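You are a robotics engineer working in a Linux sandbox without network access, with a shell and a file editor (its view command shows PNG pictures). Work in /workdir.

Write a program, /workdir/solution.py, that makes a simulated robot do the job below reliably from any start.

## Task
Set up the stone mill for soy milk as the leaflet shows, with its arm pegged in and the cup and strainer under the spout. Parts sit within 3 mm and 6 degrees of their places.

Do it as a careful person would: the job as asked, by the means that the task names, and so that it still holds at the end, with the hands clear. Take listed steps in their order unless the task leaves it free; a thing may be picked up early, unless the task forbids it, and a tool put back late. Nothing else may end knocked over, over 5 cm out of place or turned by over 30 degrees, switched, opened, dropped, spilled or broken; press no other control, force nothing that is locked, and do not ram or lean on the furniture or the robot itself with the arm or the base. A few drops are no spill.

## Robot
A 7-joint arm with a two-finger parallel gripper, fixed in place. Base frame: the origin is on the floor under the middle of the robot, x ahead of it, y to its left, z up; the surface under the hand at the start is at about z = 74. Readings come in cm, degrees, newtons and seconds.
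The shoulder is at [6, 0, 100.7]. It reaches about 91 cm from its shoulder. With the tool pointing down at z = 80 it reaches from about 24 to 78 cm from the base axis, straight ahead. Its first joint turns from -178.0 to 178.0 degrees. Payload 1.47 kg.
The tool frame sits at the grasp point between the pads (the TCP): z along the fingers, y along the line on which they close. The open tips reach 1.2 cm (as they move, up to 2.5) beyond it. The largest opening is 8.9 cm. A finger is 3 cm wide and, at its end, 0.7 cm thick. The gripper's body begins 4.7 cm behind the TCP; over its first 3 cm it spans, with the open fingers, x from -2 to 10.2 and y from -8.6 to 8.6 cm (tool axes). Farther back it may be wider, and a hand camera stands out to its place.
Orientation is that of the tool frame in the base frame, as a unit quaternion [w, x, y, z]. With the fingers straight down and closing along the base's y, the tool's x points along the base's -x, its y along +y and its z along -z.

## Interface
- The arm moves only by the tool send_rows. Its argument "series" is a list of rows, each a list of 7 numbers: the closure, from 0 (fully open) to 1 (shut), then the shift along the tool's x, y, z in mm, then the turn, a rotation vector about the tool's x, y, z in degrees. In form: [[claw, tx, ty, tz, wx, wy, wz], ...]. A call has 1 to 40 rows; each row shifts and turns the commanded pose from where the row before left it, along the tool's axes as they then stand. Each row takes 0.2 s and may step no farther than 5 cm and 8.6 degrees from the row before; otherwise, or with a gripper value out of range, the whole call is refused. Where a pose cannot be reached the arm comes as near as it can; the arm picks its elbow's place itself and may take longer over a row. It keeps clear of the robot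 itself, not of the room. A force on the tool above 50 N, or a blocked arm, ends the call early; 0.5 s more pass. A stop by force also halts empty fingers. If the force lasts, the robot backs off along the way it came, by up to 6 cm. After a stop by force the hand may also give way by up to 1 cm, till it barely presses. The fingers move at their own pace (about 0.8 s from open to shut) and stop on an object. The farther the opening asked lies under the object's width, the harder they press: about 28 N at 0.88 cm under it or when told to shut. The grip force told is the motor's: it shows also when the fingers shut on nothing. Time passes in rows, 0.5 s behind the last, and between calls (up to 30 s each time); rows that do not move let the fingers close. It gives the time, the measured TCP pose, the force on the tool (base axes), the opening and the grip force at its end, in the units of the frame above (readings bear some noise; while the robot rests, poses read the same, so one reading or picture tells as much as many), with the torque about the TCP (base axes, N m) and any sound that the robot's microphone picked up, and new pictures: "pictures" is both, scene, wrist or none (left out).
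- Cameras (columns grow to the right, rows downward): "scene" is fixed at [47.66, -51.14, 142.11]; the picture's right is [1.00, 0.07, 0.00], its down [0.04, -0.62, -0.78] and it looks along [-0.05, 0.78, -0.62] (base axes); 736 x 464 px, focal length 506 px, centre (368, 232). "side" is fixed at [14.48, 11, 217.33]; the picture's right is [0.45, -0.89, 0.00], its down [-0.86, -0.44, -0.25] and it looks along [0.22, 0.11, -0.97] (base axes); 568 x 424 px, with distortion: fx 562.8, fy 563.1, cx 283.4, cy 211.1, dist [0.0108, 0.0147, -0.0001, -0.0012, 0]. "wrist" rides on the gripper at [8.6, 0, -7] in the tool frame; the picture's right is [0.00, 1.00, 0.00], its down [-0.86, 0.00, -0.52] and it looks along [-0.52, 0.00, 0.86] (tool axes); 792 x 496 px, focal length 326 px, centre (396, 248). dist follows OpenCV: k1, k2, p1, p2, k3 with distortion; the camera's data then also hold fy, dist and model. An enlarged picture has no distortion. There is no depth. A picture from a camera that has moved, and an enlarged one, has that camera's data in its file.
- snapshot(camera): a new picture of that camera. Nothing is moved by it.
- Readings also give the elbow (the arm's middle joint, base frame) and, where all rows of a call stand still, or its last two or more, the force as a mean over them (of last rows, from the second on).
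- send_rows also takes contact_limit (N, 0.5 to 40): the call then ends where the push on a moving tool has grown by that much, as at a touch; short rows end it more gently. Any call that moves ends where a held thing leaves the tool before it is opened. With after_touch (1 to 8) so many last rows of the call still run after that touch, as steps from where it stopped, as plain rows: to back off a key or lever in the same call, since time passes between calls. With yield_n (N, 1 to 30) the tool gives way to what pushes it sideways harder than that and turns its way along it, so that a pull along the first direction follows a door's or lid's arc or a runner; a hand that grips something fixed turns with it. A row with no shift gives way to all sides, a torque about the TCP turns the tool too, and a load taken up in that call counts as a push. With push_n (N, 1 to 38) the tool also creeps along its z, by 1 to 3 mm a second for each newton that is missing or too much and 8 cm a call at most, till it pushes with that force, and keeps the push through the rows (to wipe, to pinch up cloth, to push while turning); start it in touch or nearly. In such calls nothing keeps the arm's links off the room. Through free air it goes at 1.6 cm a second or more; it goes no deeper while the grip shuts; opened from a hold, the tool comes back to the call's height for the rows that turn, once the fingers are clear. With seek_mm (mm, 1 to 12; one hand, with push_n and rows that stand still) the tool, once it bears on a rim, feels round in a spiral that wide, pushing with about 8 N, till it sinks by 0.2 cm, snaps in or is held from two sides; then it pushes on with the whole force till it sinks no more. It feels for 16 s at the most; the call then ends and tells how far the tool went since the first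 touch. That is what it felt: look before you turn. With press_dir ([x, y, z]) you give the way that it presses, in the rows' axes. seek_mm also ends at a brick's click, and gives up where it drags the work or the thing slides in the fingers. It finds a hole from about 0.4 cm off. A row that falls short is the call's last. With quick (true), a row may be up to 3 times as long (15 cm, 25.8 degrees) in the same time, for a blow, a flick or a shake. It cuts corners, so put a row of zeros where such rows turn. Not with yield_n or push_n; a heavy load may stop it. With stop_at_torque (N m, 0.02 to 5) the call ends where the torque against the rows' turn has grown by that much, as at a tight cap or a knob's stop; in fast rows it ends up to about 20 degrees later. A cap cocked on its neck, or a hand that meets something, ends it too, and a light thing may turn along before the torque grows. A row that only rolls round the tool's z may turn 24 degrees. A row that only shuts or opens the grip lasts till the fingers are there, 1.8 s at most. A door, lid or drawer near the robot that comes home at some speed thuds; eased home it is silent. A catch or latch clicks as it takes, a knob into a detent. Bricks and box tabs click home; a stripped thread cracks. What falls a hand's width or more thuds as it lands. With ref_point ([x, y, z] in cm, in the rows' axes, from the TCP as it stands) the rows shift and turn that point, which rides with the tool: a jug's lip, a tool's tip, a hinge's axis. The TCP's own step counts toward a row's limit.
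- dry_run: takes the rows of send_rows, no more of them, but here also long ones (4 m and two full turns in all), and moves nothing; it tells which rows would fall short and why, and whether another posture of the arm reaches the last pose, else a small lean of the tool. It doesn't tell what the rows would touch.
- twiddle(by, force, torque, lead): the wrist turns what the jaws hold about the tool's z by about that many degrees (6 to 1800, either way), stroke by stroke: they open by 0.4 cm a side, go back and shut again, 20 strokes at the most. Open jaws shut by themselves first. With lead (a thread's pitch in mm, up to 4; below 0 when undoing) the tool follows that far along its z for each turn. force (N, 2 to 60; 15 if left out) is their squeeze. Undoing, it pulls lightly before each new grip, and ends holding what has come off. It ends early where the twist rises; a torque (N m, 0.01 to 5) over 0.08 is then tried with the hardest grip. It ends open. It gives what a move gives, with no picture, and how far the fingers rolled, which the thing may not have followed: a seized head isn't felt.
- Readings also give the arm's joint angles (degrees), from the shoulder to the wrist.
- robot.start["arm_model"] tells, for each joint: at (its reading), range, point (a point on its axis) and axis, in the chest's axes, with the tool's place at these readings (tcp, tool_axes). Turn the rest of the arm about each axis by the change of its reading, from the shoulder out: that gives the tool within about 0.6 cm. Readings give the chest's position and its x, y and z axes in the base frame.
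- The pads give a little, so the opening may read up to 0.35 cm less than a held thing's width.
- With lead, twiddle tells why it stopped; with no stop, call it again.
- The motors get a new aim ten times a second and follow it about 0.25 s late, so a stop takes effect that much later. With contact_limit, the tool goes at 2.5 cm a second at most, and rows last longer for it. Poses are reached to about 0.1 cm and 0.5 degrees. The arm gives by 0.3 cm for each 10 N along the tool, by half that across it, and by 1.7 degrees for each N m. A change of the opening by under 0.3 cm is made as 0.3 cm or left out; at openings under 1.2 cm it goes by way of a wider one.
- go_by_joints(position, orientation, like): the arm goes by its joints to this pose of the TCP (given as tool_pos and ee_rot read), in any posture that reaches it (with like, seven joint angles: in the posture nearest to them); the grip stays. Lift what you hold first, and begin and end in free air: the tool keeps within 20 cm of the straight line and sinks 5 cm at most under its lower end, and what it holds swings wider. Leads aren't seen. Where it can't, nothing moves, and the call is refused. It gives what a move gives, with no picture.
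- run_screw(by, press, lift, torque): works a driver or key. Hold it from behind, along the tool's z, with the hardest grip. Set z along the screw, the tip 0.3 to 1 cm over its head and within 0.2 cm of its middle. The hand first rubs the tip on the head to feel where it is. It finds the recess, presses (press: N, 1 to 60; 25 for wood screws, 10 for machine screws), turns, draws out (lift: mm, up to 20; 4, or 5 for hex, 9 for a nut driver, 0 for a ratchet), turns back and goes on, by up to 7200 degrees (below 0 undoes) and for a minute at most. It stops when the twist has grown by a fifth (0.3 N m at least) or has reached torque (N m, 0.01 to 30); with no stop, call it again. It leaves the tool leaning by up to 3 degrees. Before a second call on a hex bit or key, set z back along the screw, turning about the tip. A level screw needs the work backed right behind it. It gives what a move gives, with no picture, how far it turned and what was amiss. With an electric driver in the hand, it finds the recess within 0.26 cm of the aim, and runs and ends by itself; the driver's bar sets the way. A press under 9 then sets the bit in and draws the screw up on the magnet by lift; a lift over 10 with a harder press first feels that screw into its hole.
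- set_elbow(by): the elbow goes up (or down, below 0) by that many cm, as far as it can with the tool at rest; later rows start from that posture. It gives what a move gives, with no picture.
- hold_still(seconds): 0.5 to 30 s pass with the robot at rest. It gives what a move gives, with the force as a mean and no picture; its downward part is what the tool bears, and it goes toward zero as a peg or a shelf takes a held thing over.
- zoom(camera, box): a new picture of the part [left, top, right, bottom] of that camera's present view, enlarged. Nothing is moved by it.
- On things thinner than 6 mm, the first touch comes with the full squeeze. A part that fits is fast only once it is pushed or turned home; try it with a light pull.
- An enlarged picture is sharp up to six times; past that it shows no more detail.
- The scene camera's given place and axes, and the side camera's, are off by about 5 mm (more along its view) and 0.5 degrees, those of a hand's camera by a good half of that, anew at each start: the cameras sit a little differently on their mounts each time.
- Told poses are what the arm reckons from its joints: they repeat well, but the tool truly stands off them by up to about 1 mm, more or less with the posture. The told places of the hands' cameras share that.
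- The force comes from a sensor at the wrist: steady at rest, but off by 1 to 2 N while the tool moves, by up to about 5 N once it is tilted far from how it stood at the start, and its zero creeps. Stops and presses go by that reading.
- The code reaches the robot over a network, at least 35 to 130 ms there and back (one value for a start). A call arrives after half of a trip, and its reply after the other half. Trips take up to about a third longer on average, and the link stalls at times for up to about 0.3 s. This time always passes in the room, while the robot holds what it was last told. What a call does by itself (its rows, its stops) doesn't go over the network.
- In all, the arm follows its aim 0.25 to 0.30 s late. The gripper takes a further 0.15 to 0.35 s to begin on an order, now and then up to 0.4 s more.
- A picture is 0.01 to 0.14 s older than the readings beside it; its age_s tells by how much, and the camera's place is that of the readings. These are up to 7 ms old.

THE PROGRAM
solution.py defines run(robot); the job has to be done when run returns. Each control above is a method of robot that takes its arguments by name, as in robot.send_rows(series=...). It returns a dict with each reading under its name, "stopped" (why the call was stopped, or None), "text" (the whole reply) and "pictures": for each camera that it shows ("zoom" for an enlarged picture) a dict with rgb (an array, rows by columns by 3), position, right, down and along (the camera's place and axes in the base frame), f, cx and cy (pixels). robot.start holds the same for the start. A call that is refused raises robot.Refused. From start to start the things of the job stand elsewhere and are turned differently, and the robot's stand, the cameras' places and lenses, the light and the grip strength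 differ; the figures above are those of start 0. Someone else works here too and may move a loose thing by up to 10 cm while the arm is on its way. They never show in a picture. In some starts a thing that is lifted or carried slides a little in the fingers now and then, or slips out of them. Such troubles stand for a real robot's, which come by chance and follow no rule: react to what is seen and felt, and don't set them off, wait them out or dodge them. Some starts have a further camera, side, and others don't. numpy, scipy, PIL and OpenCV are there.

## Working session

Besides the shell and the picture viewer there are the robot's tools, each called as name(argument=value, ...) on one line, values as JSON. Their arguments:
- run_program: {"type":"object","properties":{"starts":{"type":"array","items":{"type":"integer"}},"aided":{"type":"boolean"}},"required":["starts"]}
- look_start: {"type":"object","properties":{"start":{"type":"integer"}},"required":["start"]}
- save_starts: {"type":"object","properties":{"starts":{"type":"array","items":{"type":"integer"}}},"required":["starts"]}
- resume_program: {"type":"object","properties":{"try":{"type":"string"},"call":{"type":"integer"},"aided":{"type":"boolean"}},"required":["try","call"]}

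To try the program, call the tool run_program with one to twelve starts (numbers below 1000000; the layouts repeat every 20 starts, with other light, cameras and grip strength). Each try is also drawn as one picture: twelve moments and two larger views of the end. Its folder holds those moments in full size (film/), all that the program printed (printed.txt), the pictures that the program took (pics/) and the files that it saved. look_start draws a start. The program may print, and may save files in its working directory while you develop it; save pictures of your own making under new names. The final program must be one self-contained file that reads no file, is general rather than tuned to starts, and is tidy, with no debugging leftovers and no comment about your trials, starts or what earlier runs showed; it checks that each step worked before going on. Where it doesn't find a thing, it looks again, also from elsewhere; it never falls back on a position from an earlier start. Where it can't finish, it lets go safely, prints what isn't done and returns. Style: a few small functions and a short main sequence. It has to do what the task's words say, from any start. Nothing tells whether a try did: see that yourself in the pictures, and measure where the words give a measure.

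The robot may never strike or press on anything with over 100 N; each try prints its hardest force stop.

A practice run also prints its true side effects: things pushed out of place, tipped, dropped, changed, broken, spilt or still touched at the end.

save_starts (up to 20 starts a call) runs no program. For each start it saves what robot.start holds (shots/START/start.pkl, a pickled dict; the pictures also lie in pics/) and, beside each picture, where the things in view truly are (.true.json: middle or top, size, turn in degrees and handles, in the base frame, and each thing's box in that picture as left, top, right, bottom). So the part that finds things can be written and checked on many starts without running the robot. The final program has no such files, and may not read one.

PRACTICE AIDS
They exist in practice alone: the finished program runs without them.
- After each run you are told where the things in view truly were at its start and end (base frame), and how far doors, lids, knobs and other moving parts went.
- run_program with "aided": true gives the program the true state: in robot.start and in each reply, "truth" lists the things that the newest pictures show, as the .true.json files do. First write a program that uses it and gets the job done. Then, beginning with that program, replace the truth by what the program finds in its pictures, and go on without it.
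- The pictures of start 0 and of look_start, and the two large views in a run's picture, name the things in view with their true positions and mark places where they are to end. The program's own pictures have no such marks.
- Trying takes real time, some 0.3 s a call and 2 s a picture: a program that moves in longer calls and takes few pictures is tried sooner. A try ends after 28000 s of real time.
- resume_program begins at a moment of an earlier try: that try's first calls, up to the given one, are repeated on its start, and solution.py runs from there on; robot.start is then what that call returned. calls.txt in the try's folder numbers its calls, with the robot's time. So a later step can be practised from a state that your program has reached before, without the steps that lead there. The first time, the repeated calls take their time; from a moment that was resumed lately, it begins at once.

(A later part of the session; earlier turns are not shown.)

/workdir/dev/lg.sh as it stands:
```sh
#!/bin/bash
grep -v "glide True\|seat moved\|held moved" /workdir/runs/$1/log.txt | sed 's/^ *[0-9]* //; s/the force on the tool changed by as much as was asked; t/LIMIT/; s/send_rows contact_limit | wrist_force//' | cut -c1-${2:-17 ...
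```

```bash
cd /workdir && ls src dev runs | head -150 && wc -l src/*.py && cat dev/build.py dev/brief.sh
```

```text
dev:
ba.py
both.sh
brief.sh
build.py
cal004.npy
cal004.pkl
collect_main.py
colours.pkl
colours.py
ed.py
edge_stats.py
exp.py
f.sh
fit_truth.py
gt0.pkl
gt1.pkl
gt10.pkl
gt11.pkl
gt12.pkl
gt13.pkl
gt14.pkl
gt15.pkl
gt16.pkl
gt17.pkl
gt18.pkl
gt19.pkl
gt2.pkl
gt3.pkl
gt4.pkl
gt5.pkl
gt6.pkl
gt7.pkl
gt8.pkl
gt9.pkl
held_err.py
insp_stats.py
leftmat0.pkl
leftmat1.pkl
leftmat10.pkl
leftmat11.pkl
leftmat12.pkl
leftmat13.pkl
leftmat14.pkl
leftmat15.pkl
leftmat16.pkl
leftmat17.pkl
leftmat18.pkl
leftmat19.pkl
leftmat2.pkl
leftmat3.pkl
leftmat4.pkl
leftmat5.pkl
leftmat6.pkl
leftmat7.pkl
leftmat8.pkl
leftmat9.pkl
lg.sh
lib.py
lib0.py
measure.py
mock.py
models.py
mon.sh
mont.py
old_geometry.py
parts004.pkl
res.py
res.sh
room0.pkl
room1.pkl
room10.pkl
room11.pkl
room12.pkl
room13.pkl
room14.pkl
room15.pkl
room16.pkl
room17.pkl
room18.pkl
room19.pkl
room2.pkl
room3.pkl
room4.pkl
room5.pkl
room6.pkl
room7.pkl
room8.pkl
room9.pkl
seat_stats.py
t1.py
t2.py
t3.py
t4.py
t5.py
t6.py
t7.py
t8.py
test_basin.py
test_held.py
test_held2.py
test_hole.py
test_parts.py
test_plan.py
test_room.py
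trace.py

runs:
002_start0
003_start6
004_start6
005_start2
006_start2
007_start0
007_start1
007_start2
007_start3
007_start4
007_start5
007_start6
007_start7
007_start8
007_start9
008_start10
008_start11
008_start12
008_start13
008_start14
008_start15
008_start16
008_start17
008_start18
008_start19
009_start3
009_start6
010_start3
010_start6
011_start3
012_start3
013_start0
013_start1
013_start10
013_start13
013_start17
013_start2
014_start1
015_start118
015_start131
015_start22
015_start33
  269 src/a_geometry.py
  154 src/b_models.py
  156 src/c_vision.py
  227 src/d_search.py
   65 src/e_arm.py
  140 src/f_plan.py
  157 src/g_rig.py
  270 src/h_look.py
  348 src/i_work.py
 1786 total
import sys,glob
src=''.join(open(f).read() for f in sorted(glob.glob('/workdir/src/*.py')))
if len(sys.argv)>1:
    for f in sys.argv[1:]: src+='\n\n'+open(f'/workdir/dev/{f}.py').read()
compile(src,'solution.py','exec')
open('/workdir/solution.py','w').write(src); print(src.count('\n'),'lines')
import os,builtins,dis,types
os.makedirs('/tmp/b',exist_ok=True); os.chdir('/tmp/b'); G={}; code=compile(src,'solution.py','exec'); exec(code,G)
def walk(c):
    for i in dis.get_instructions(c):
        if i.opname=='LOAD_GLOBAL' and i.argval not in G and not hasattr(builtins,i.argval): print('UNDEFINED',i.argval,c.co_name)
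    for k in c.co_consts:
        if isinstance(k,types.CodeType): walk(k)
walk(code)
#!/bin/bash
for r in "$@"; do echo "#### $r"; /workdir/dev/lg.sh $r 150 | grep "TROUBLE\|seated\|False col\|seek\|REFUSED\|TRUTH\|park\|adjust\|Error\|swing off\|wide\|left\|heard" | grep -v "seated \(pivot\|stone\|peg\|hopper\|cup\|strainer\|spout\|arm\) True \[0.[01]"; done
```

```bash
cd /workdir && cat src/a_geometry.py src/b_models.py src/c_vision.py
```

```text
"""Sets up the stone mill as its leaflet shows. Lengths are in cm, poses are 4 x 4 matrices."""
from collections import Counter, namedtuple
from contextlib import suppress
from functools import lru_cache
from itertools import product

import cv2
import numpy as np
from scipy.ndimage import gaussian_filter1d
from scipy.spatial.transform import Rotation

X, Y, Z = np.eye(3)
GRAZE = 0.07


# ---------------------------------------------------------------- geometry

def unit(v):
    v = np.asarray(v, float)
    return v / (np.linalg.norm(v, axis=-1, keepdims=True) + 1e-12)


def pose(position=(0, 0, 0), rotation=np.eye(3)):
    T = np.eye(4)
    T[:3, :3], T[:3, 3] = rotation, position
    return T


def shift(x=0.0, y=0.0, z=0.0):
    return pose((x, y, z))


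def turn(axis, degrees):
    return pose(rotation=Rotation.from_rotvec(unit(axis) * np.radians(degrees)).as_matrix())


def inverse(T):
    return pose(-T[:3, :3].T @ T[:3, 3], T[:3, :3].T)


def apply(T, points):
    """Moves points by a pose, or by each of many."""
    return np.asarray(points, float) @ T[..., :3, :3].swapaxes(-1, -2) + (T[:3, 3] if T.ndim == 2 else T[:, None, :3, 3])


def small_move(step):
    return pose(step[:3], Rotation.from_rotvec(step[3:]).as_matrix())


def as_step(T):
    return np.r_[T[:3, 3], Rotation.from_matrix(T[:3, :3]).as_rotvec()]


def angle(a, b):
    return np.degrees(np.arccos(np.clip(unit(a) @ unit(b), -1, 1)))


def heading_of(v):
    return np.degrees(np.arctan2(v[1], v[0]))


def align(a, b):
    """The least turn that takes direction a to direction b."""
    axis = np.cross(a, b)
    if np.linalg.norm(axis) < 1e-9:
        axis = np.cross(a, (0.3, 0.5, 0.8))
    return turn(axis, angle(a, b))


def spread(a, b, step):
    """Evenly spaced points between a and b, ends left out."""
    a, b = np.asarray(a, float), np.asarray(b, float)
    n = max(1, round(np.linalg.norm(b - a) / step))
    return a + np.multiply.outer((np.arange(n) + 0.5) / n, b - a)


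def line(a, b, step):
    """Points of a straight edge, each with its tangent."""
    points = spread(a, b, step)
    return np.c_[points, np.tile(unit(np.subtract(b, a)), (len(points), 1))]


def circle(radius, z, step, x=0.0, y=0.0):
    """Points of a level round edge, each with its tangent."""
    t = spread([0], [2 * np.pi], min(step / radius, 0.3))[:, 0]
    c, s = np.cos(t), np.sin(t)
    return np.c_[x + radius * c, y + radius * s, z + 0 * t, -s, c, 0 * t]


def moved(T, samples):
    """Moves points that each carry a direction."""
    return np.c_[apply(T, samples[:, :3]), samples[:, 3:] @ T[:3, :3].T]


def polygon_distance(corners, points, sides=slice(None)):
    """Signed distance of 2D points from a polygon, measured to the given sides."""
    along = np.roll(corners, -1, 0) - corners
    dx, dy = points[:, :1] - corners[:, 0], points[:, 1:2] - corners[:, 1]
    t = np.clip((dx * along[:, 0] + dy * along[:, 1]) / (along ** 2).sum(1), 0, 1)
    gap = np.sqrt(((dx - t * along[:, 0]) ** 2 + (dy - t * along[:, 1]) ** 2)[:, sides].min(1))
    crossings = ((dy >= 0) != (dy >= along[:, 1])) & ((dx * along[:, 1] < dy * along[:, 0]) == (along[:, 1] > 0))
    return np.where(crossings.sum(1) % 2, -gap, gap)


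class Lathe:
    """A solid of revolution about z, from its anticlockwise (radius, height) outline.

    With gap, a slot of that half width is cut out of it along +x."""

    def __init__(self, outline, colour=None, frame=np.eye(4), gap=-np.inf):
        self.corners, self.colour, self.frame, self.gap = np.array(outline, float), colour, frame, gap
        ends = np.roll(self.corners, -1, 0)
        self.real = self.corners[:, 0] + ends[:, 0] > 0
        self.starts, self.ends = self.corners[self.real], ends[self.real]

    def in_gap(self, x, y):
        return np.minimum(self.gap - abs(y), x)

    def uncut(self, samples):
        samples = np.vstack([np.zeros((0, 6)), *samples])
        return samples[self.in_gap(*samples.T[:2]) < 0]

    def distance(self, p):
        whole = polygon_distance(self.corners, np.c_[np.hypot(p[:, 0], p[:, 1]), p[:, 2]], self.real)
        return np.maximum(whole, self.in_gap(*p.T[:2]))

    def crossed(self, p, rays):
        """Which rays, leaving the points p, pass through a face."""
        (r0, z0), (dr, dz) = self.starts.T, (self.ends - self.starts).T
        climb = np.where(abs(rays[:, 2:]) < 1e-4, 1e-4, rays[:, 2:])
        t0, dt = (z0 - p[:, 2:]) / climb, dz / climb
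        x0, y0, dx, dy = p[:, :1] + rays[:, :1] * t0, p[:, 1:2] + rays[:, 1:2] * t0, rays[:, :1] * dt, rays[:, 1:2] * dt
        a, b, c = dx * dx + dy * dy - dr * dr, x0 * dx + y0 * dy - r0 * dr, x0 * x0 + y0 * y0 - r0 * r0
        with np.errstate(invalid="ignore", divide="ignore"):
            s = (np.multiply.outer((1, -1), np.sqrt(b * b - a * c)) - b) / a
            hit = (abs(s - 0.5) <= 0.5) & (t0 + s * dt > GRAZE) & (self.in_gap(x0 + s * dx, y0 + s * dy) < 0)
        return hit.any((0, 2))

    def surface(self, step):
        rings = []
        for a, b in zip(self.starts, self.ends):
            dr, dz = unit(b - a)
            for r, z in spread(a, b, step):
                ring = circle(r, z, step)
                rings.append(np.c_[ring[:, :3], dz * ring[:, 4], -dz * ring[:, 3], 0 * ring[:, 5] - dr])
        return self.uncut(rings)

    def creases(self, step):
        c = self.corners
        bends = (unit(c - np.roll(c, 1, 0)) * unit(np.roll(c, -1, 0) - c)).sum(1)
        return self.uncut(circle(r, z, step) for (r, z), bend in zip(c, bends) if r > 0 and bend < 0.9)

    def flanks(self, step, eye):
        """The lines along which the round faces turn away from the eye."""
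        found = []
        for (r0, z0), (r1, z1) in zip(self.starts, self.ends):
            if z1 - z0 > 0.25:
                cosine = (r0 + (eye[2] - z0) * (r1 - r0) / (z1 - z0)) / (np.hypot(*eye[:2]) + 1e-9)
                for side in (1, -1) if abs(cosine) < 1 else ():
                    t = np.arctan2(eye[1], eye[0]) + side * np.arccos(cosine)
                    out = np.array([np.cos(t), np.sin(t), 0])
                    found.append(line(r0 * out + z0 * Z, r1 * out + z1 * Z, step))
        return self.uncut(found)


class Prism:
    """An anticlockwise (x, y) outline drawn out between two heights."""

    def __init__(self, outline, low, high, colour=None, frame=np.eye(4)):
        self.corners, self.colour, self.frame = np.array(outline, float), colour, frame
        self.low, self.high = low, high
        self.starts, self.ends = self.corners, np.roll(self.corners, -1, 0)

    def distance(self, p):
        flat, tall = polygon_distance(self.corners, p), np.maximum(self.low - p[:, 2], p[:, 2] - self.high)
        return np.minimum(np.maximum(flat, tall), 0) + np.hypot(np.maximum(flat, 0), np.maximum(tall, 0))

    def crossed(self, p, rays):
        """Which rays, leaving the points p, pass through a face."""
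        (x0, y0), (dx, dy) = self.starts.T, (self.ends - self.starts).T
        x, y, slant = x0 - p[:, :1], y0 - p[:, 1:2], rays[:, :1] * dy - rays[:, 1:2] * dx + 1e-12
        t, s = (x * dy - y * dx) / slant, (x * rays[:, 1:2] - y * rays[:, :1]) / slant
        z = p[:, 2:] + t * rays[:, 2:]
        hit = ((t > GRAZE) & (abs(s - 0.5) <= 0.5) & (self.low < z) & (z < self.high)).any(1)
        for z in self.low, self.high:
            t = (z - p[:, 2]) / (rays[:, 2] + 1e-12)
            hit |= (t > GRAZE) & (polygon_distance(self.corners, p + t[:, None] * rays) < 0)
        return hit

    def surface(self, step):
        found = []
        for a, b in zip(self.starts, self.ends):
            dx, dy = unit(b - a)
            found += [(*p, z, dy, -dx, 0) for p in spread(a, b, step) for z, in spread([self.low], [self.high], step)]
        low, high = self.corners.min(0), self.corners.max(0)
        grid = np.array([(x, y) for x, in spread(low[:1], high[:1], step) for y, in spread(low[1:], high[1:], step)])
        for p in grid[polygon_distance(self.corners, grid) < 0]:
            found += [(*p, self.low, 0, 0, -1), (*p, self.high, 0, 0, 1)]
        return np.array(found)

    def creases(self, step):
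        level = [line((*a, z), (*b, z), step) for a, b in zip(self.starts, self.ends) for z in (self.low, self.high)]
        return np.vstack(level + [line((*a, self.low), (*a, self.high), step) for a in self.corners])

    def flanks(self, step, eye):
        return np.zeros((0, 6))


def block(x0, x1, y0, y1, z0, z1, colour=None):
    y0, y1 = sorted((y0, y1))
    return Prism([(x0, y0), (x1, y0), (x1, y1), (x0, y1)], z0, z1, colour)


class Shape:
    """Solids joined rigidly, with marks (holes, stripes) that show as edges on them."""

    def __init__(self, solids, marks=(), step=0.25):
        self.solids, self.step = [(solid, inverse(solid.frame)) for solid in solids], step
        self.creases = np.vstack([moved(solid.frame, solid.creases(step)) for solid in solids] + list(marks))
        skins = [moved(solid.frame, solid.surface(step)) for solid in solids]
        self.skin = np.vstack(skins)
        self.colours = list(dict.fromkeys(solid.colour for solid in solids))
        self.paint = np.repeat([self.colours.index(solid.colour) for solid in solids], [len(skin) for skin in skins])
        self.centre = (self.creases[:, :3].min(0) + self.creases[:, :3].max(0)) / 2
        self.radius = np.linalg.norm(self.creases[:, :3] - self.centre, axis=1).max()

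    def distance(self, points):
        return np.min([solid.distance(apply(back, points)) for solid, back in self.solids], 0)

    def edges(self, eye):
        flanks = [moved(solid.frame, solid.flanks(self.step, apply(back, eye))) for solid, back in self.solids]
        return np.vstack([self.creases] + flanks)

    def hides(self, points, eye):
        """Which points have this shape between them and the eye."""
        rays, hidden = unit(eye - points), np.zeros(len(points), bool)
        near = np.linalg.norm(np.cross(self.centre - points, rays), axis=1) < self.radius
        for solid, back in self.solids if near.any() else ():
            hidden[near] |= solid.crossed(apply(back, points[near]), rays[near] @ back[:3, :3].T)
        return hidden


class Body:
    """A shape at a pose."""

    def __init__(self, shape, T):
        self.shape, self.pose, self.back = shape, T, inverse(T)
        self.centre = apply(T, shape.centre)

    def distance(self, points, limit=3.0):
        """How far the points are from the body, exact up to the limit."""
        gaps = np.full(len(points), limit)
        near = np.linalg.norm(points - self.centre, axis=1) < self.shape.radius + limit
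        if near.any():
            gaps[near] = np.minimum(self.shape.distance(apply(self.back, points[near])), limit)
        return gaps

    def hides(self, points, eye):
        return self.shape.hides(apply(self.back, points), apply(self.back, eye))

    def edges(self, eye):
        return moved(self.pose, self.shape.edges(apply(self.back, eye)))

    def skin(self):
        return moved(self.pose, self.shape.skin)

    def turned(self, rotation):
        """The body turned about its middle, in the base's axes."""
        return Body(self.shape, pose(self.centre) @ rotation @ pose(-self.centre) @ self.pose)


# ---------------------------------------------------------------- the things of the job

TABLE, TABLE_SIZE, TALLEST, OPENING = 74.0, (124, 80), 101.0, 8.87
ON_EDGE = turn(X, 90)
MOUNT = pose((8.6, 0, -7), np.array([(0, 1, 0), (-0.8554, 0, -0.518), (-0.518, 0, 0.8554)]).T)

# Log of red and of blue over green, against the table top: the two means, their spreads and their correlation.
COLOURS = {
    "table": (0, 0, 0.014, 0.021, -0.17),
    "mat": (-0.228, -0.006, 0.022, 0.022, 0.5),
    "rosewood": (0.169, -0.015, 0.043, 0.05, -0.76),
    "granite": (-0.019, 0.07, 0.012, 0.018, -0.17),
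    "slate": (-0.07, 0.15, 0.016, 0.022, 0.16),
    "red": (0.361, -0.149, 0.076, 0.053, -0.53),
    "beech": (0.157, -0.191, 0.045, 0.06, -0.7),
    "china": (-0.055, 0.089, 0.033, 0.033, 0.66),
    "bamboo": (0.103, -0.26, 0.036, 0.092, -0.6),
    "mesh": (0.012, 0.071, 0.065, 0.043, -0.8),
    "orange": (0.456, -0.312, 0.108, 0.137, -0.85),
    "brass": (0.157, -0.771, 0.074, 0.152, -0.6),
}


def basin_shape():
    bowl = [(0, 7.7), (8.1, 7.7), (8.5, 8.1), (8.5, 9), (4.7, 9), (4.7, 11.7), (4.6, 11.8), (0.73, 11.8),
            (0.65, 11.72), (0.65, 10.3), (0, 10.3)]
    rim = [(7.4, 9), (8.5, 9), (8.5, 10.3), (8.3, 10.5), (7.6, 10.5), (7.4, 10.3)]
    ring = [(2.6, 1.6), (3.3, 1.6), (3.3, 2.3), (2.8, 2.3)]
    posts = [block(a, b, side * 1.4, side * 2.14, 9, 10.43, "granite")
             for a, b in ((7.21, 8.54), (9.56, 10.39)) for side in (1, -1)]
    return Shape([Lathe(bowl, "granite"), Lathe(rim, "granite", gap=1.4), Lathe(ring, "rosewood", shift(13.8)),
                  block(7.21, 10.39, -2.14, 2.14, 7.7, 9, "granite"), *posts,
                  block(-8.72, 17.42, -6.97, 6.97, 0, 1.6, "rosewood")], step=0.4)


def stone_shape():
    outline = [(0, 0), (4.5, 0), (4.7, 0.2), (4.7, 3.4), (4.5, 3.6), (2.6, 3.6), (2.6, 5), (2.43, 5.19),
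               (2.05, 5.19), (1.9, 5), (1.9, 3.6), (0, 3.6)]
    mouth = [line((4.6, y, 1.39), (4.6, y, 2.78), 0.1) for y in (-0.955, 0.955)]
    for z in 1.39, 2.78:
        rim = circle(4.7, z, 0.1)
        mouth.append(rim[rim[:, 0] > 4.6])
    holes = [circle(0.36, 3.6, 0.08, 3.75), circle(0.445, 3.6, 0.1, -1.4)]
    return Shape([Lathe(outline, "slate")], mouth + holes)


def arm_shape():
    half = [(0, 0.7), (0.3, 0.9), (6, 0.9), (7, 1.3), (9, 1.3), (9.6, 0.7)]
    holes = [circle(r, z, 0.1, x) for x, r in ((1.9, 0.39), (8.2, 0.55)) for z in (-0.655, 0.655)]
    return Shape([Prism([(x, -y) for x, y in half] + half[::-1], -0.655, 0.655, "beech")], holes, 0.15)


def spout_shape():
    wall = [(-2.75, 0), (3.43, 0), (3.43, 1.04), (2.24, 2.45), (-2.75, 2.45)]
    walls = [Prism(wall, low, low + 0.38, "bamboo", ON_EDGE) for low in (-1.29, 0.91)]
    lugs = [block(-0.39, 0.39, side * 1.29, side * 2.04, 0, 1.7, "bamboo") for side in (1, -1)]
    return Shape(walls + lugs + [block(-2.75, 3.43, -0.91, 0.91, 0, 0.35, "bamboo")], step=0.15)


def rack_shape():
    """The mat that carries three ring holders and two ribs."""
    rings = [Lathe([(hole, 1), (outer, 1), (outer, top), (hole, top)], "mat", shift(x, y))
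             for x, y, outer, hole, top in ((-8.57, -5.46, 1.25, 0.65, 2), (5.94, -6.17, 1.2, 0.55, 2.05),
                                            (-8.86, 5.05, 1, 0.35, 2.4))]
    ribs = [block(-4.52, -2.52, y - 0.3, y + 0.3, 1, 1.8, "mat") for y in (-0.5, 4.5)]
    return Shape([block(-11.5, 11.5, -9.5, 9.5, 0, 1, "mat"), *rings, *ribs], step=0.4)


def leaflet_shape():
    plate = [(0, 0), (0.4, 0), (15.6, 26.3), (15.25, 26.5)]
    return Shape([Prism(plate, -21, 21, "granite", turn(Z, 90) @ ON_EDGE)], step=1)


def tip_reach(width):
    """How far the finger tips stand beyond the TCP."""
    return np.sqrt(5.5 ** 2 - (width / 2 - 0.9) ** 2) - 2.99


@lru_cache(None)
def hand_shape(width):
    half, tip = width / 2, tip_reach(width)
    link = [(1.3, -7.6), (1.3, -10), (5.2, -10), (half + 4.3, tip - 8.4), (half + 4.3, tip - 6.2),
            (half + 1.3, tip - 3.6), (half + 0.2, tip - 4), (half + 0.2, tip - 5)]
    body = [(-3.9, -18), (3.9, -18), (3.9, -11), (2.3, -4.7), (-2.3, -4.7), (-3.9, -11)]
    solids = [Prism(body, -5.2, 5.2, frame=ON_EDGE), block(-5.7, -3.3, -1.7, 1.7, -12.2, -8.2)]
    for side in 1, -1:
        solids += [block(-1.6, 1.6, side * half, side * (half + 0.7), tip - 4, tip),
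                   block(-0.75, 0.75, side * (half + 0.7), side * (half + 1.2), tip - 4, tip - 0.8),
                   Prism(link, -1.4, 1.4, frame=turn(Z, 90 * side) @ ON_EDGE)]
    return Shape(solids, step=0.8)


@lru_cache(None)
def hand_points(width):
    """Points on the ends of the fingers, and on the rest of the hand with its camera."""
    shape = hand_shape(width)
    fine = np.vstack([moved(solid.frame, solid.creases(0.35)) for solid, _ in shape.solids])[:, :3]
    camera = np.vstack([block(8.1, 10.5, -1.2, 1.2, -9.6, -7).creases(1.2), line((3.6, 0, -12), (9, 0, -8.4), 1)])
    coarse = np.vstack([shape.creases, shape.skin[::3], camera])[:, :3]
    ends = tip_reach(width) - 3.5
    return np.vstack([fine[fine[:, 2] > ends], coarse[coarse[:, 2] > ends]]), coarse[coarse[:, 2] <= ends]


def turned_shape(outline, colour, step, marks=()):
    return Shape([Lathe(outline, colour)], marks, step)


SHAPES = {
    "rack": rack_shape(),
    "mat": Shape([block(-11.5, 11.5, -9.5, 9.5, 0, 1, "mat")], step=0.4),
    "leaflet": leaflet_shape(),
    "basin": basin_shape(),
    "stone": stone_shape(),
    "arm": arm_shape(),
    "spout": spout_shape(),
    "pivot": turned_shape([(0, 0), (0.45, 0), (0.6, 0.15), (0.6, 2.65), (0.45, 2.8), (0, 2.8)], "brass", 0.1),
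    "peg": turned_shape([(0, 0), (0.16, 0), (0.3, 0.3), (0.3, 2), (0.62, 2), (0.62, 4.3), (0.45, 4.5), (0, 4.5)],
                        "bamboo", 0.1),
    "handle": turned_shape([(0, 0), (0.33, 0), (0.49, 0.18), (0.49, 1.3), (0.92, 1.3), (1.1, 4.2), (1.1, 6.6),
                            (0.9, 7.1), (0.5, 7.295), (0, 7.3)], "red", 0.12),
    "hopper": turned_shape([(1.4, 0), (1.6, 0), (1.83, 0.18), (1.83, 1.9), (2.9, 3.67), (2.9, 4.93), (2.54, 4.93),
                            (2.54, 3.9), (2.43, 3.53), (1.5, 2.05), (1.4, 1.7)], "beech", 0.2),
    "cup": turned_shape([(0, 0), (2.35, 0), (2.49, 0.15), (2.9, 5.1), (2.82, 5.2), (2.67, 5.2), (2.2, 0.4), (0, 0.4)],
                        "china", 0.2, [circle(2.83, 4.19, 0.2), circle(2.86, 4.58, 0.2)]),
    "strainer": Shape([Lathe([(2.1, 1.72), (2.47, 1.75), (2.9, 2.2), (2.9, 3.4), (2.55, 3.4)], "orange"),
                       Lathe([(0, 0), (1.95, 0), (2.34, 1.75), (2.1, 1.72), (1.85, 0.18), (0, 0.18)], "mesh")],
                      step=0.2),
}

PEG_HOLE = Shape([Lathe([(0, 3.59), (0.36, 3.59), (0.36, 3.6), (0, 3.6)], frame=shift(3.75))], step=0.08)

# In the leaflet's order: what each part sits on, its pose there, how deep it goes in, how far it may be let fall.
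Seat = namedtuple("Seat", "on pose depth fall")
SEATS = {
    "pivot": Seat("basin", shift(z=10.25), 1.55, 0.7),
    "stone": Seat("basin", shift(z=11.8) @ turn(Z, -90), 1.3, 0),
    "arm": Seat("stone", shift(1.85, 0, 2.085), 2.85, 0),
    "peg": Seat("stone", shift(3.75, 0, 1.6), 2, 0.5),
    "handle": Seat("arm", shift(8.2, 0, -0.645), 1.3, 0),
    "hopper": Seat("stone", shift(z=3.55), 1.55, 0),
    "cup": Seat("basin", shift(13.8, 0, 1.6), 0.7, 0),
    "strainer": Seat("cup", shift(z=2.98), 2.2, 0),
    "spout": Seat("basin", shift(9.05, 0, 9.1), 1.33, 0.3),
}
HOMES = {"rack": ("pivot", "stone", "arm", "peg", "handle"), "mat": ("hopper", "cup", "strainer", "spout")}
COVERS = {"pivot": "stone", "stone": "arm", "cup": "strainer"}
PINS = "pivot", "peg", "handle"
ROUND = *PINS, "hopper", "cup", "strainer"
SPINS = np.array([turn(Z, degrees) for degrees in range(0, 360, 15)])
SYMMETRIES = dict.fromkeys(SEATS, SPINS) | {
    "pivot": np.vstack([SPINS, SPINS @ shift(z=2.8) @ turn(X, 180)]),
    "arm": np.array([np.eye(4), turn(X, 180)]), "stone": SPINS[:1], "spout": SPINS[:1]}


# ---------------------------------------------------------------- measuring in pictures

SURE = 0.9
LEVEL, NEAR = (3, 3, 0.02, 0.001, 0.001, 0.1), (0.1, 0.1, 0.1, 0.03, 0.03, 0.03)


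class View:
    """A picture with its camera, and the hand if it is the wrist's."""

    def __init__(self, picture, mounting=np.eye(4), width=None, white=(0, 0)):
        axes = Rotation.from_matrix(np.c_[picture["right"], picture["down"], picture["along"]]).as_matrix()
        self.told = pose(picture["position"], axes)
        self.f, self.centre = picture["f"], np.array([picture["cx"], picture["cy"]]) - 0.5
        self.size = np.array(picture["rgb"].shape[1::-1])
        self.logs = cv2.GaussianBlur(np.log(picture["rgb"].astype(np.float32) + 12), (0, 0), 0.8)
        self.white, self.tool = white, self.told @ inverse(MOUNT)
        self.hand = [] if width is None else [Body(hand_shape(round(width, 1)), self.tool)]
        self.mount(mounting)

    def mount(self, mounting):
        """Corrects the camera's told pose by the way it really sits."""
        self.camera = self.told @ mounting
        self.back, self.eye = inverse(self.camera), self.camera[:3, 3]

    def project(self, points):
        p = apply(self.back, points)
        return self.centre + self.f * p[..., :2] / np.maximum(p[..., 2:], 1e-3)

    def unproject(self, pixels, depth):
        return apply(self.camera, depth * np.c_[(pixels - self.centre) / self.f, np.ones(len(pixels))])

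    def chroma(self, pixels):
        logs = sample(self.logs, pixels)
        return logs[..., ::2] - logs[..., 1:2] - self.white

    def scale(self, point):
        """Pixels to a cm at that point."""
        return self.f / max(apply(self.back, point)[2], 1)

    def shows(self, points, bodies=()):
        """Which points are in the picture and not behind the hand or one of the bodies."""
        seen = (abs(self.project(points) - self.size / 2) < self.size / 2 - 4).all(1)
        for body in [*bodies, *self.hand]:
            seen[seen] = ~body.hides(points[seen], self.eye)
        return seen

    def visible_edges(self, body, others):
        edges = body.edges(self.eye)
        return edges[self.shows(edges[:, :3], [body, *others])]

    def profiles(self, edges, reach):
        """Looks across each model edge, reach pixels either way: its normal, and where and how strong edges are."""
        at = self.project(edges[:, :3])
        along = unit(self.project(edges[:, :3] + 0.01 * edges[:, 3:]) - at)
        across = along[:, ::-1] * (-1, 1)
        steps = np.arange(-reach - 2, reach + 3)
        lines = at[:, None] + across[:, None] * steps[:, None]
        profile = sum(sample(self.logs, lines + k * along[:, None]) for k in (-3, -1.5, 0, 1.5, 3)) / 5
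        slope = np.linalg.norm(profile[:, 2:] - profile[:, :-2], axis=2) / 2
        before, here, after = slope[:, :-2], slope[:, 1:-1], slope[:, 2:]
        strength = here ** 2 / (here ** 2 + 0.04 ** 2) * ((here >= after) & (here > before) & (here > 0.012))
        offsets = steps[2:-2] + np.clip(0.5 * (before - after) / (before - 2 * here + after - 1e-9), -0.5, 0.5)
        return across, offsets, strength

    def match(self, edges, blur):
        """Pairs model edges with the picture's, after a vote on their common shift: normals, offsets and weights."""
        reach = int(3 * blur) + 2
        across, offsets, strength = self.profiles(edges, reach)
        shifts = np.mgrid[-2:2:17j, -2:2:17j].reshape(2, -1)
        shifts = shifts[:, np.hypot(*shifts) <= 2]
        expected = blur * across @ shifts
        smooth = cv2.GaussianBlur(strength, (2 * reach + 1, 1), 0.5 + blur / 6)
        votes = np.take_along_axis(smooth, np.round(expected).astype(int) + reach, 1).sum(0)
        expected = expected[:, [(votes * bell(np.hypot(*shifts), 3)).argmax()]]
        weights = strength * bell(offsets - expected, 0.5 + blur / 2)
        best = np.arange(len(edges)), weights.argmax(1)
        return across, offsets[best], weights[best]


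def bell(x, width):
    return np.exp(-0.5 * (x / width) ** 2)


def sample(image, pixels):
    pixels = pixels.astype(np.float32)
    return cv2.remap(image, pixels[..., 0], pixels[..., 1], cv2.INTER_LINEAR, borderMode=cv2.BORDER_REPLICATE)


def edge_equations(body, view, others, tolerance):
    """A row for each edge point: how it moves with the body (6) and with the camera (6), its miss, its weight."""
    edges = view.visible_edges(body, others)
    if len(edges) < 5:
        return np.zeros((0, 14))
    blur = max(tolerance * view.scale(body.centre), 1)
    across, offsets, weights = view.match(edges, blur)
    points = edges[:, :3]
    pull = np.stack([((view.project(points + 1e-3 * axis) - view.project(points)) * across).sum(1) / 1e-3
                     for axis in (X, Y, Z)], 1)
    R, C = body.pose[:3, :3], view.camera[:3, :3]
    rows = np.c_[pull @ R, np.cross(points - body.pose[:3, 3], pull) @ R,
                 -pull @ C, -np.cross(points - view.eye, pull) @ C, offsets]
    return np.c_[rows / (0.5 + blur / 2), weights]


def robust_step(rows, strayed, doubt):
    """The step that explains most of the misses, held back by how far the unknowns have strayed already."""
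    A, misses, weights = rows[:, :len(doubt)], rows[:, 12], 0.1 * rows[:, 13]
    trust, firm = weights, 1 / np.square(doubt)
    for _ in range(5):
        step = np.linalg.solve(A.T * trust @ A + np.diag(firm), A.T * trust @ misses - firm * strayed)
        trust = weights / (1 + (misses - A @ step) ** 2) ** 2
    return step


def fit(body, views, others, tolerances, doubt=(1, 1, 1, 0.3, 0.3, 0.3)):
    """Moves a body onto its edges in the views; doubt is how far (cm, radians) it may be from where it was put."""
    first = body
    for tolerance in tolerances:
        rows = np.vstack([edge_equations(body, view, others, tolerance) for view in views])
        body = Body(body.shape, body.pose @ small_move(robust_step(rows, as_step(first.back @ body.pose), doubt)))
    return body


def edge_support(body, views, others, tolerance=0.04, power=0.5):
    """How well the views bear out the body's edges, counted up by a power of the share of them that shows."""
    support, usual = [0.0], 0.6 * len(views) * len(body.shape.creases)
    for view in views:
        edges = view.visible_edges(body, others)
        if len(edges):
            blur = max(tolerance * view.scale(body.centre), 0.8)
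            _, offsets, strength = view.profiles(edges, int(2 * blur) + 1)
            support += list((strength * bell(offsets, blur)).max(1))
    return np.mean(support) * (len(support) / usual) ** power


def best_heading(body, views, others):
    """The body turned a little about its z, to where its edges are borne out best."""
    turned = [Body(body.shape, body.pose @ turn(Z, degrees)) for degrees in np.arange(-7, 7.1, 0.7)]
    return max(turned, key=lambda rival: edge_support(rival, views, others, 0.1))


def calibrate(basin, views):
    """Fits the level basin together with the way that the wrist camera sits on its mount."""
    first, mounting = basin, np.eye(4)
    doubt = (9, 9, 0.03, 1e-3, 1e-3, 9, 0.4, 0.4, 0.4, 0.01, 0.01, 0.01)
    for tolerances in np.geomspace(0.6, 0.08, 9), np.geomspace(0.2, 0.04, 9):
        basin = best_heading(basin, views, [])
        for tolerance in tolerances:
            rows = np.vstack([edge_equations(basin, view, [], tolerance) for view in views])
            step = robust_step(rows, np.r_[as_step(first.back @ basin.pose), as_step(mounting)], doubt)
            basin, mounting = Body(basin.shape, basin.pose @ small_move(step[:6])), mounting @ small_move(step[6:])
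            for view in views:
                view.mount(mounting)
    return basin, mounting
```

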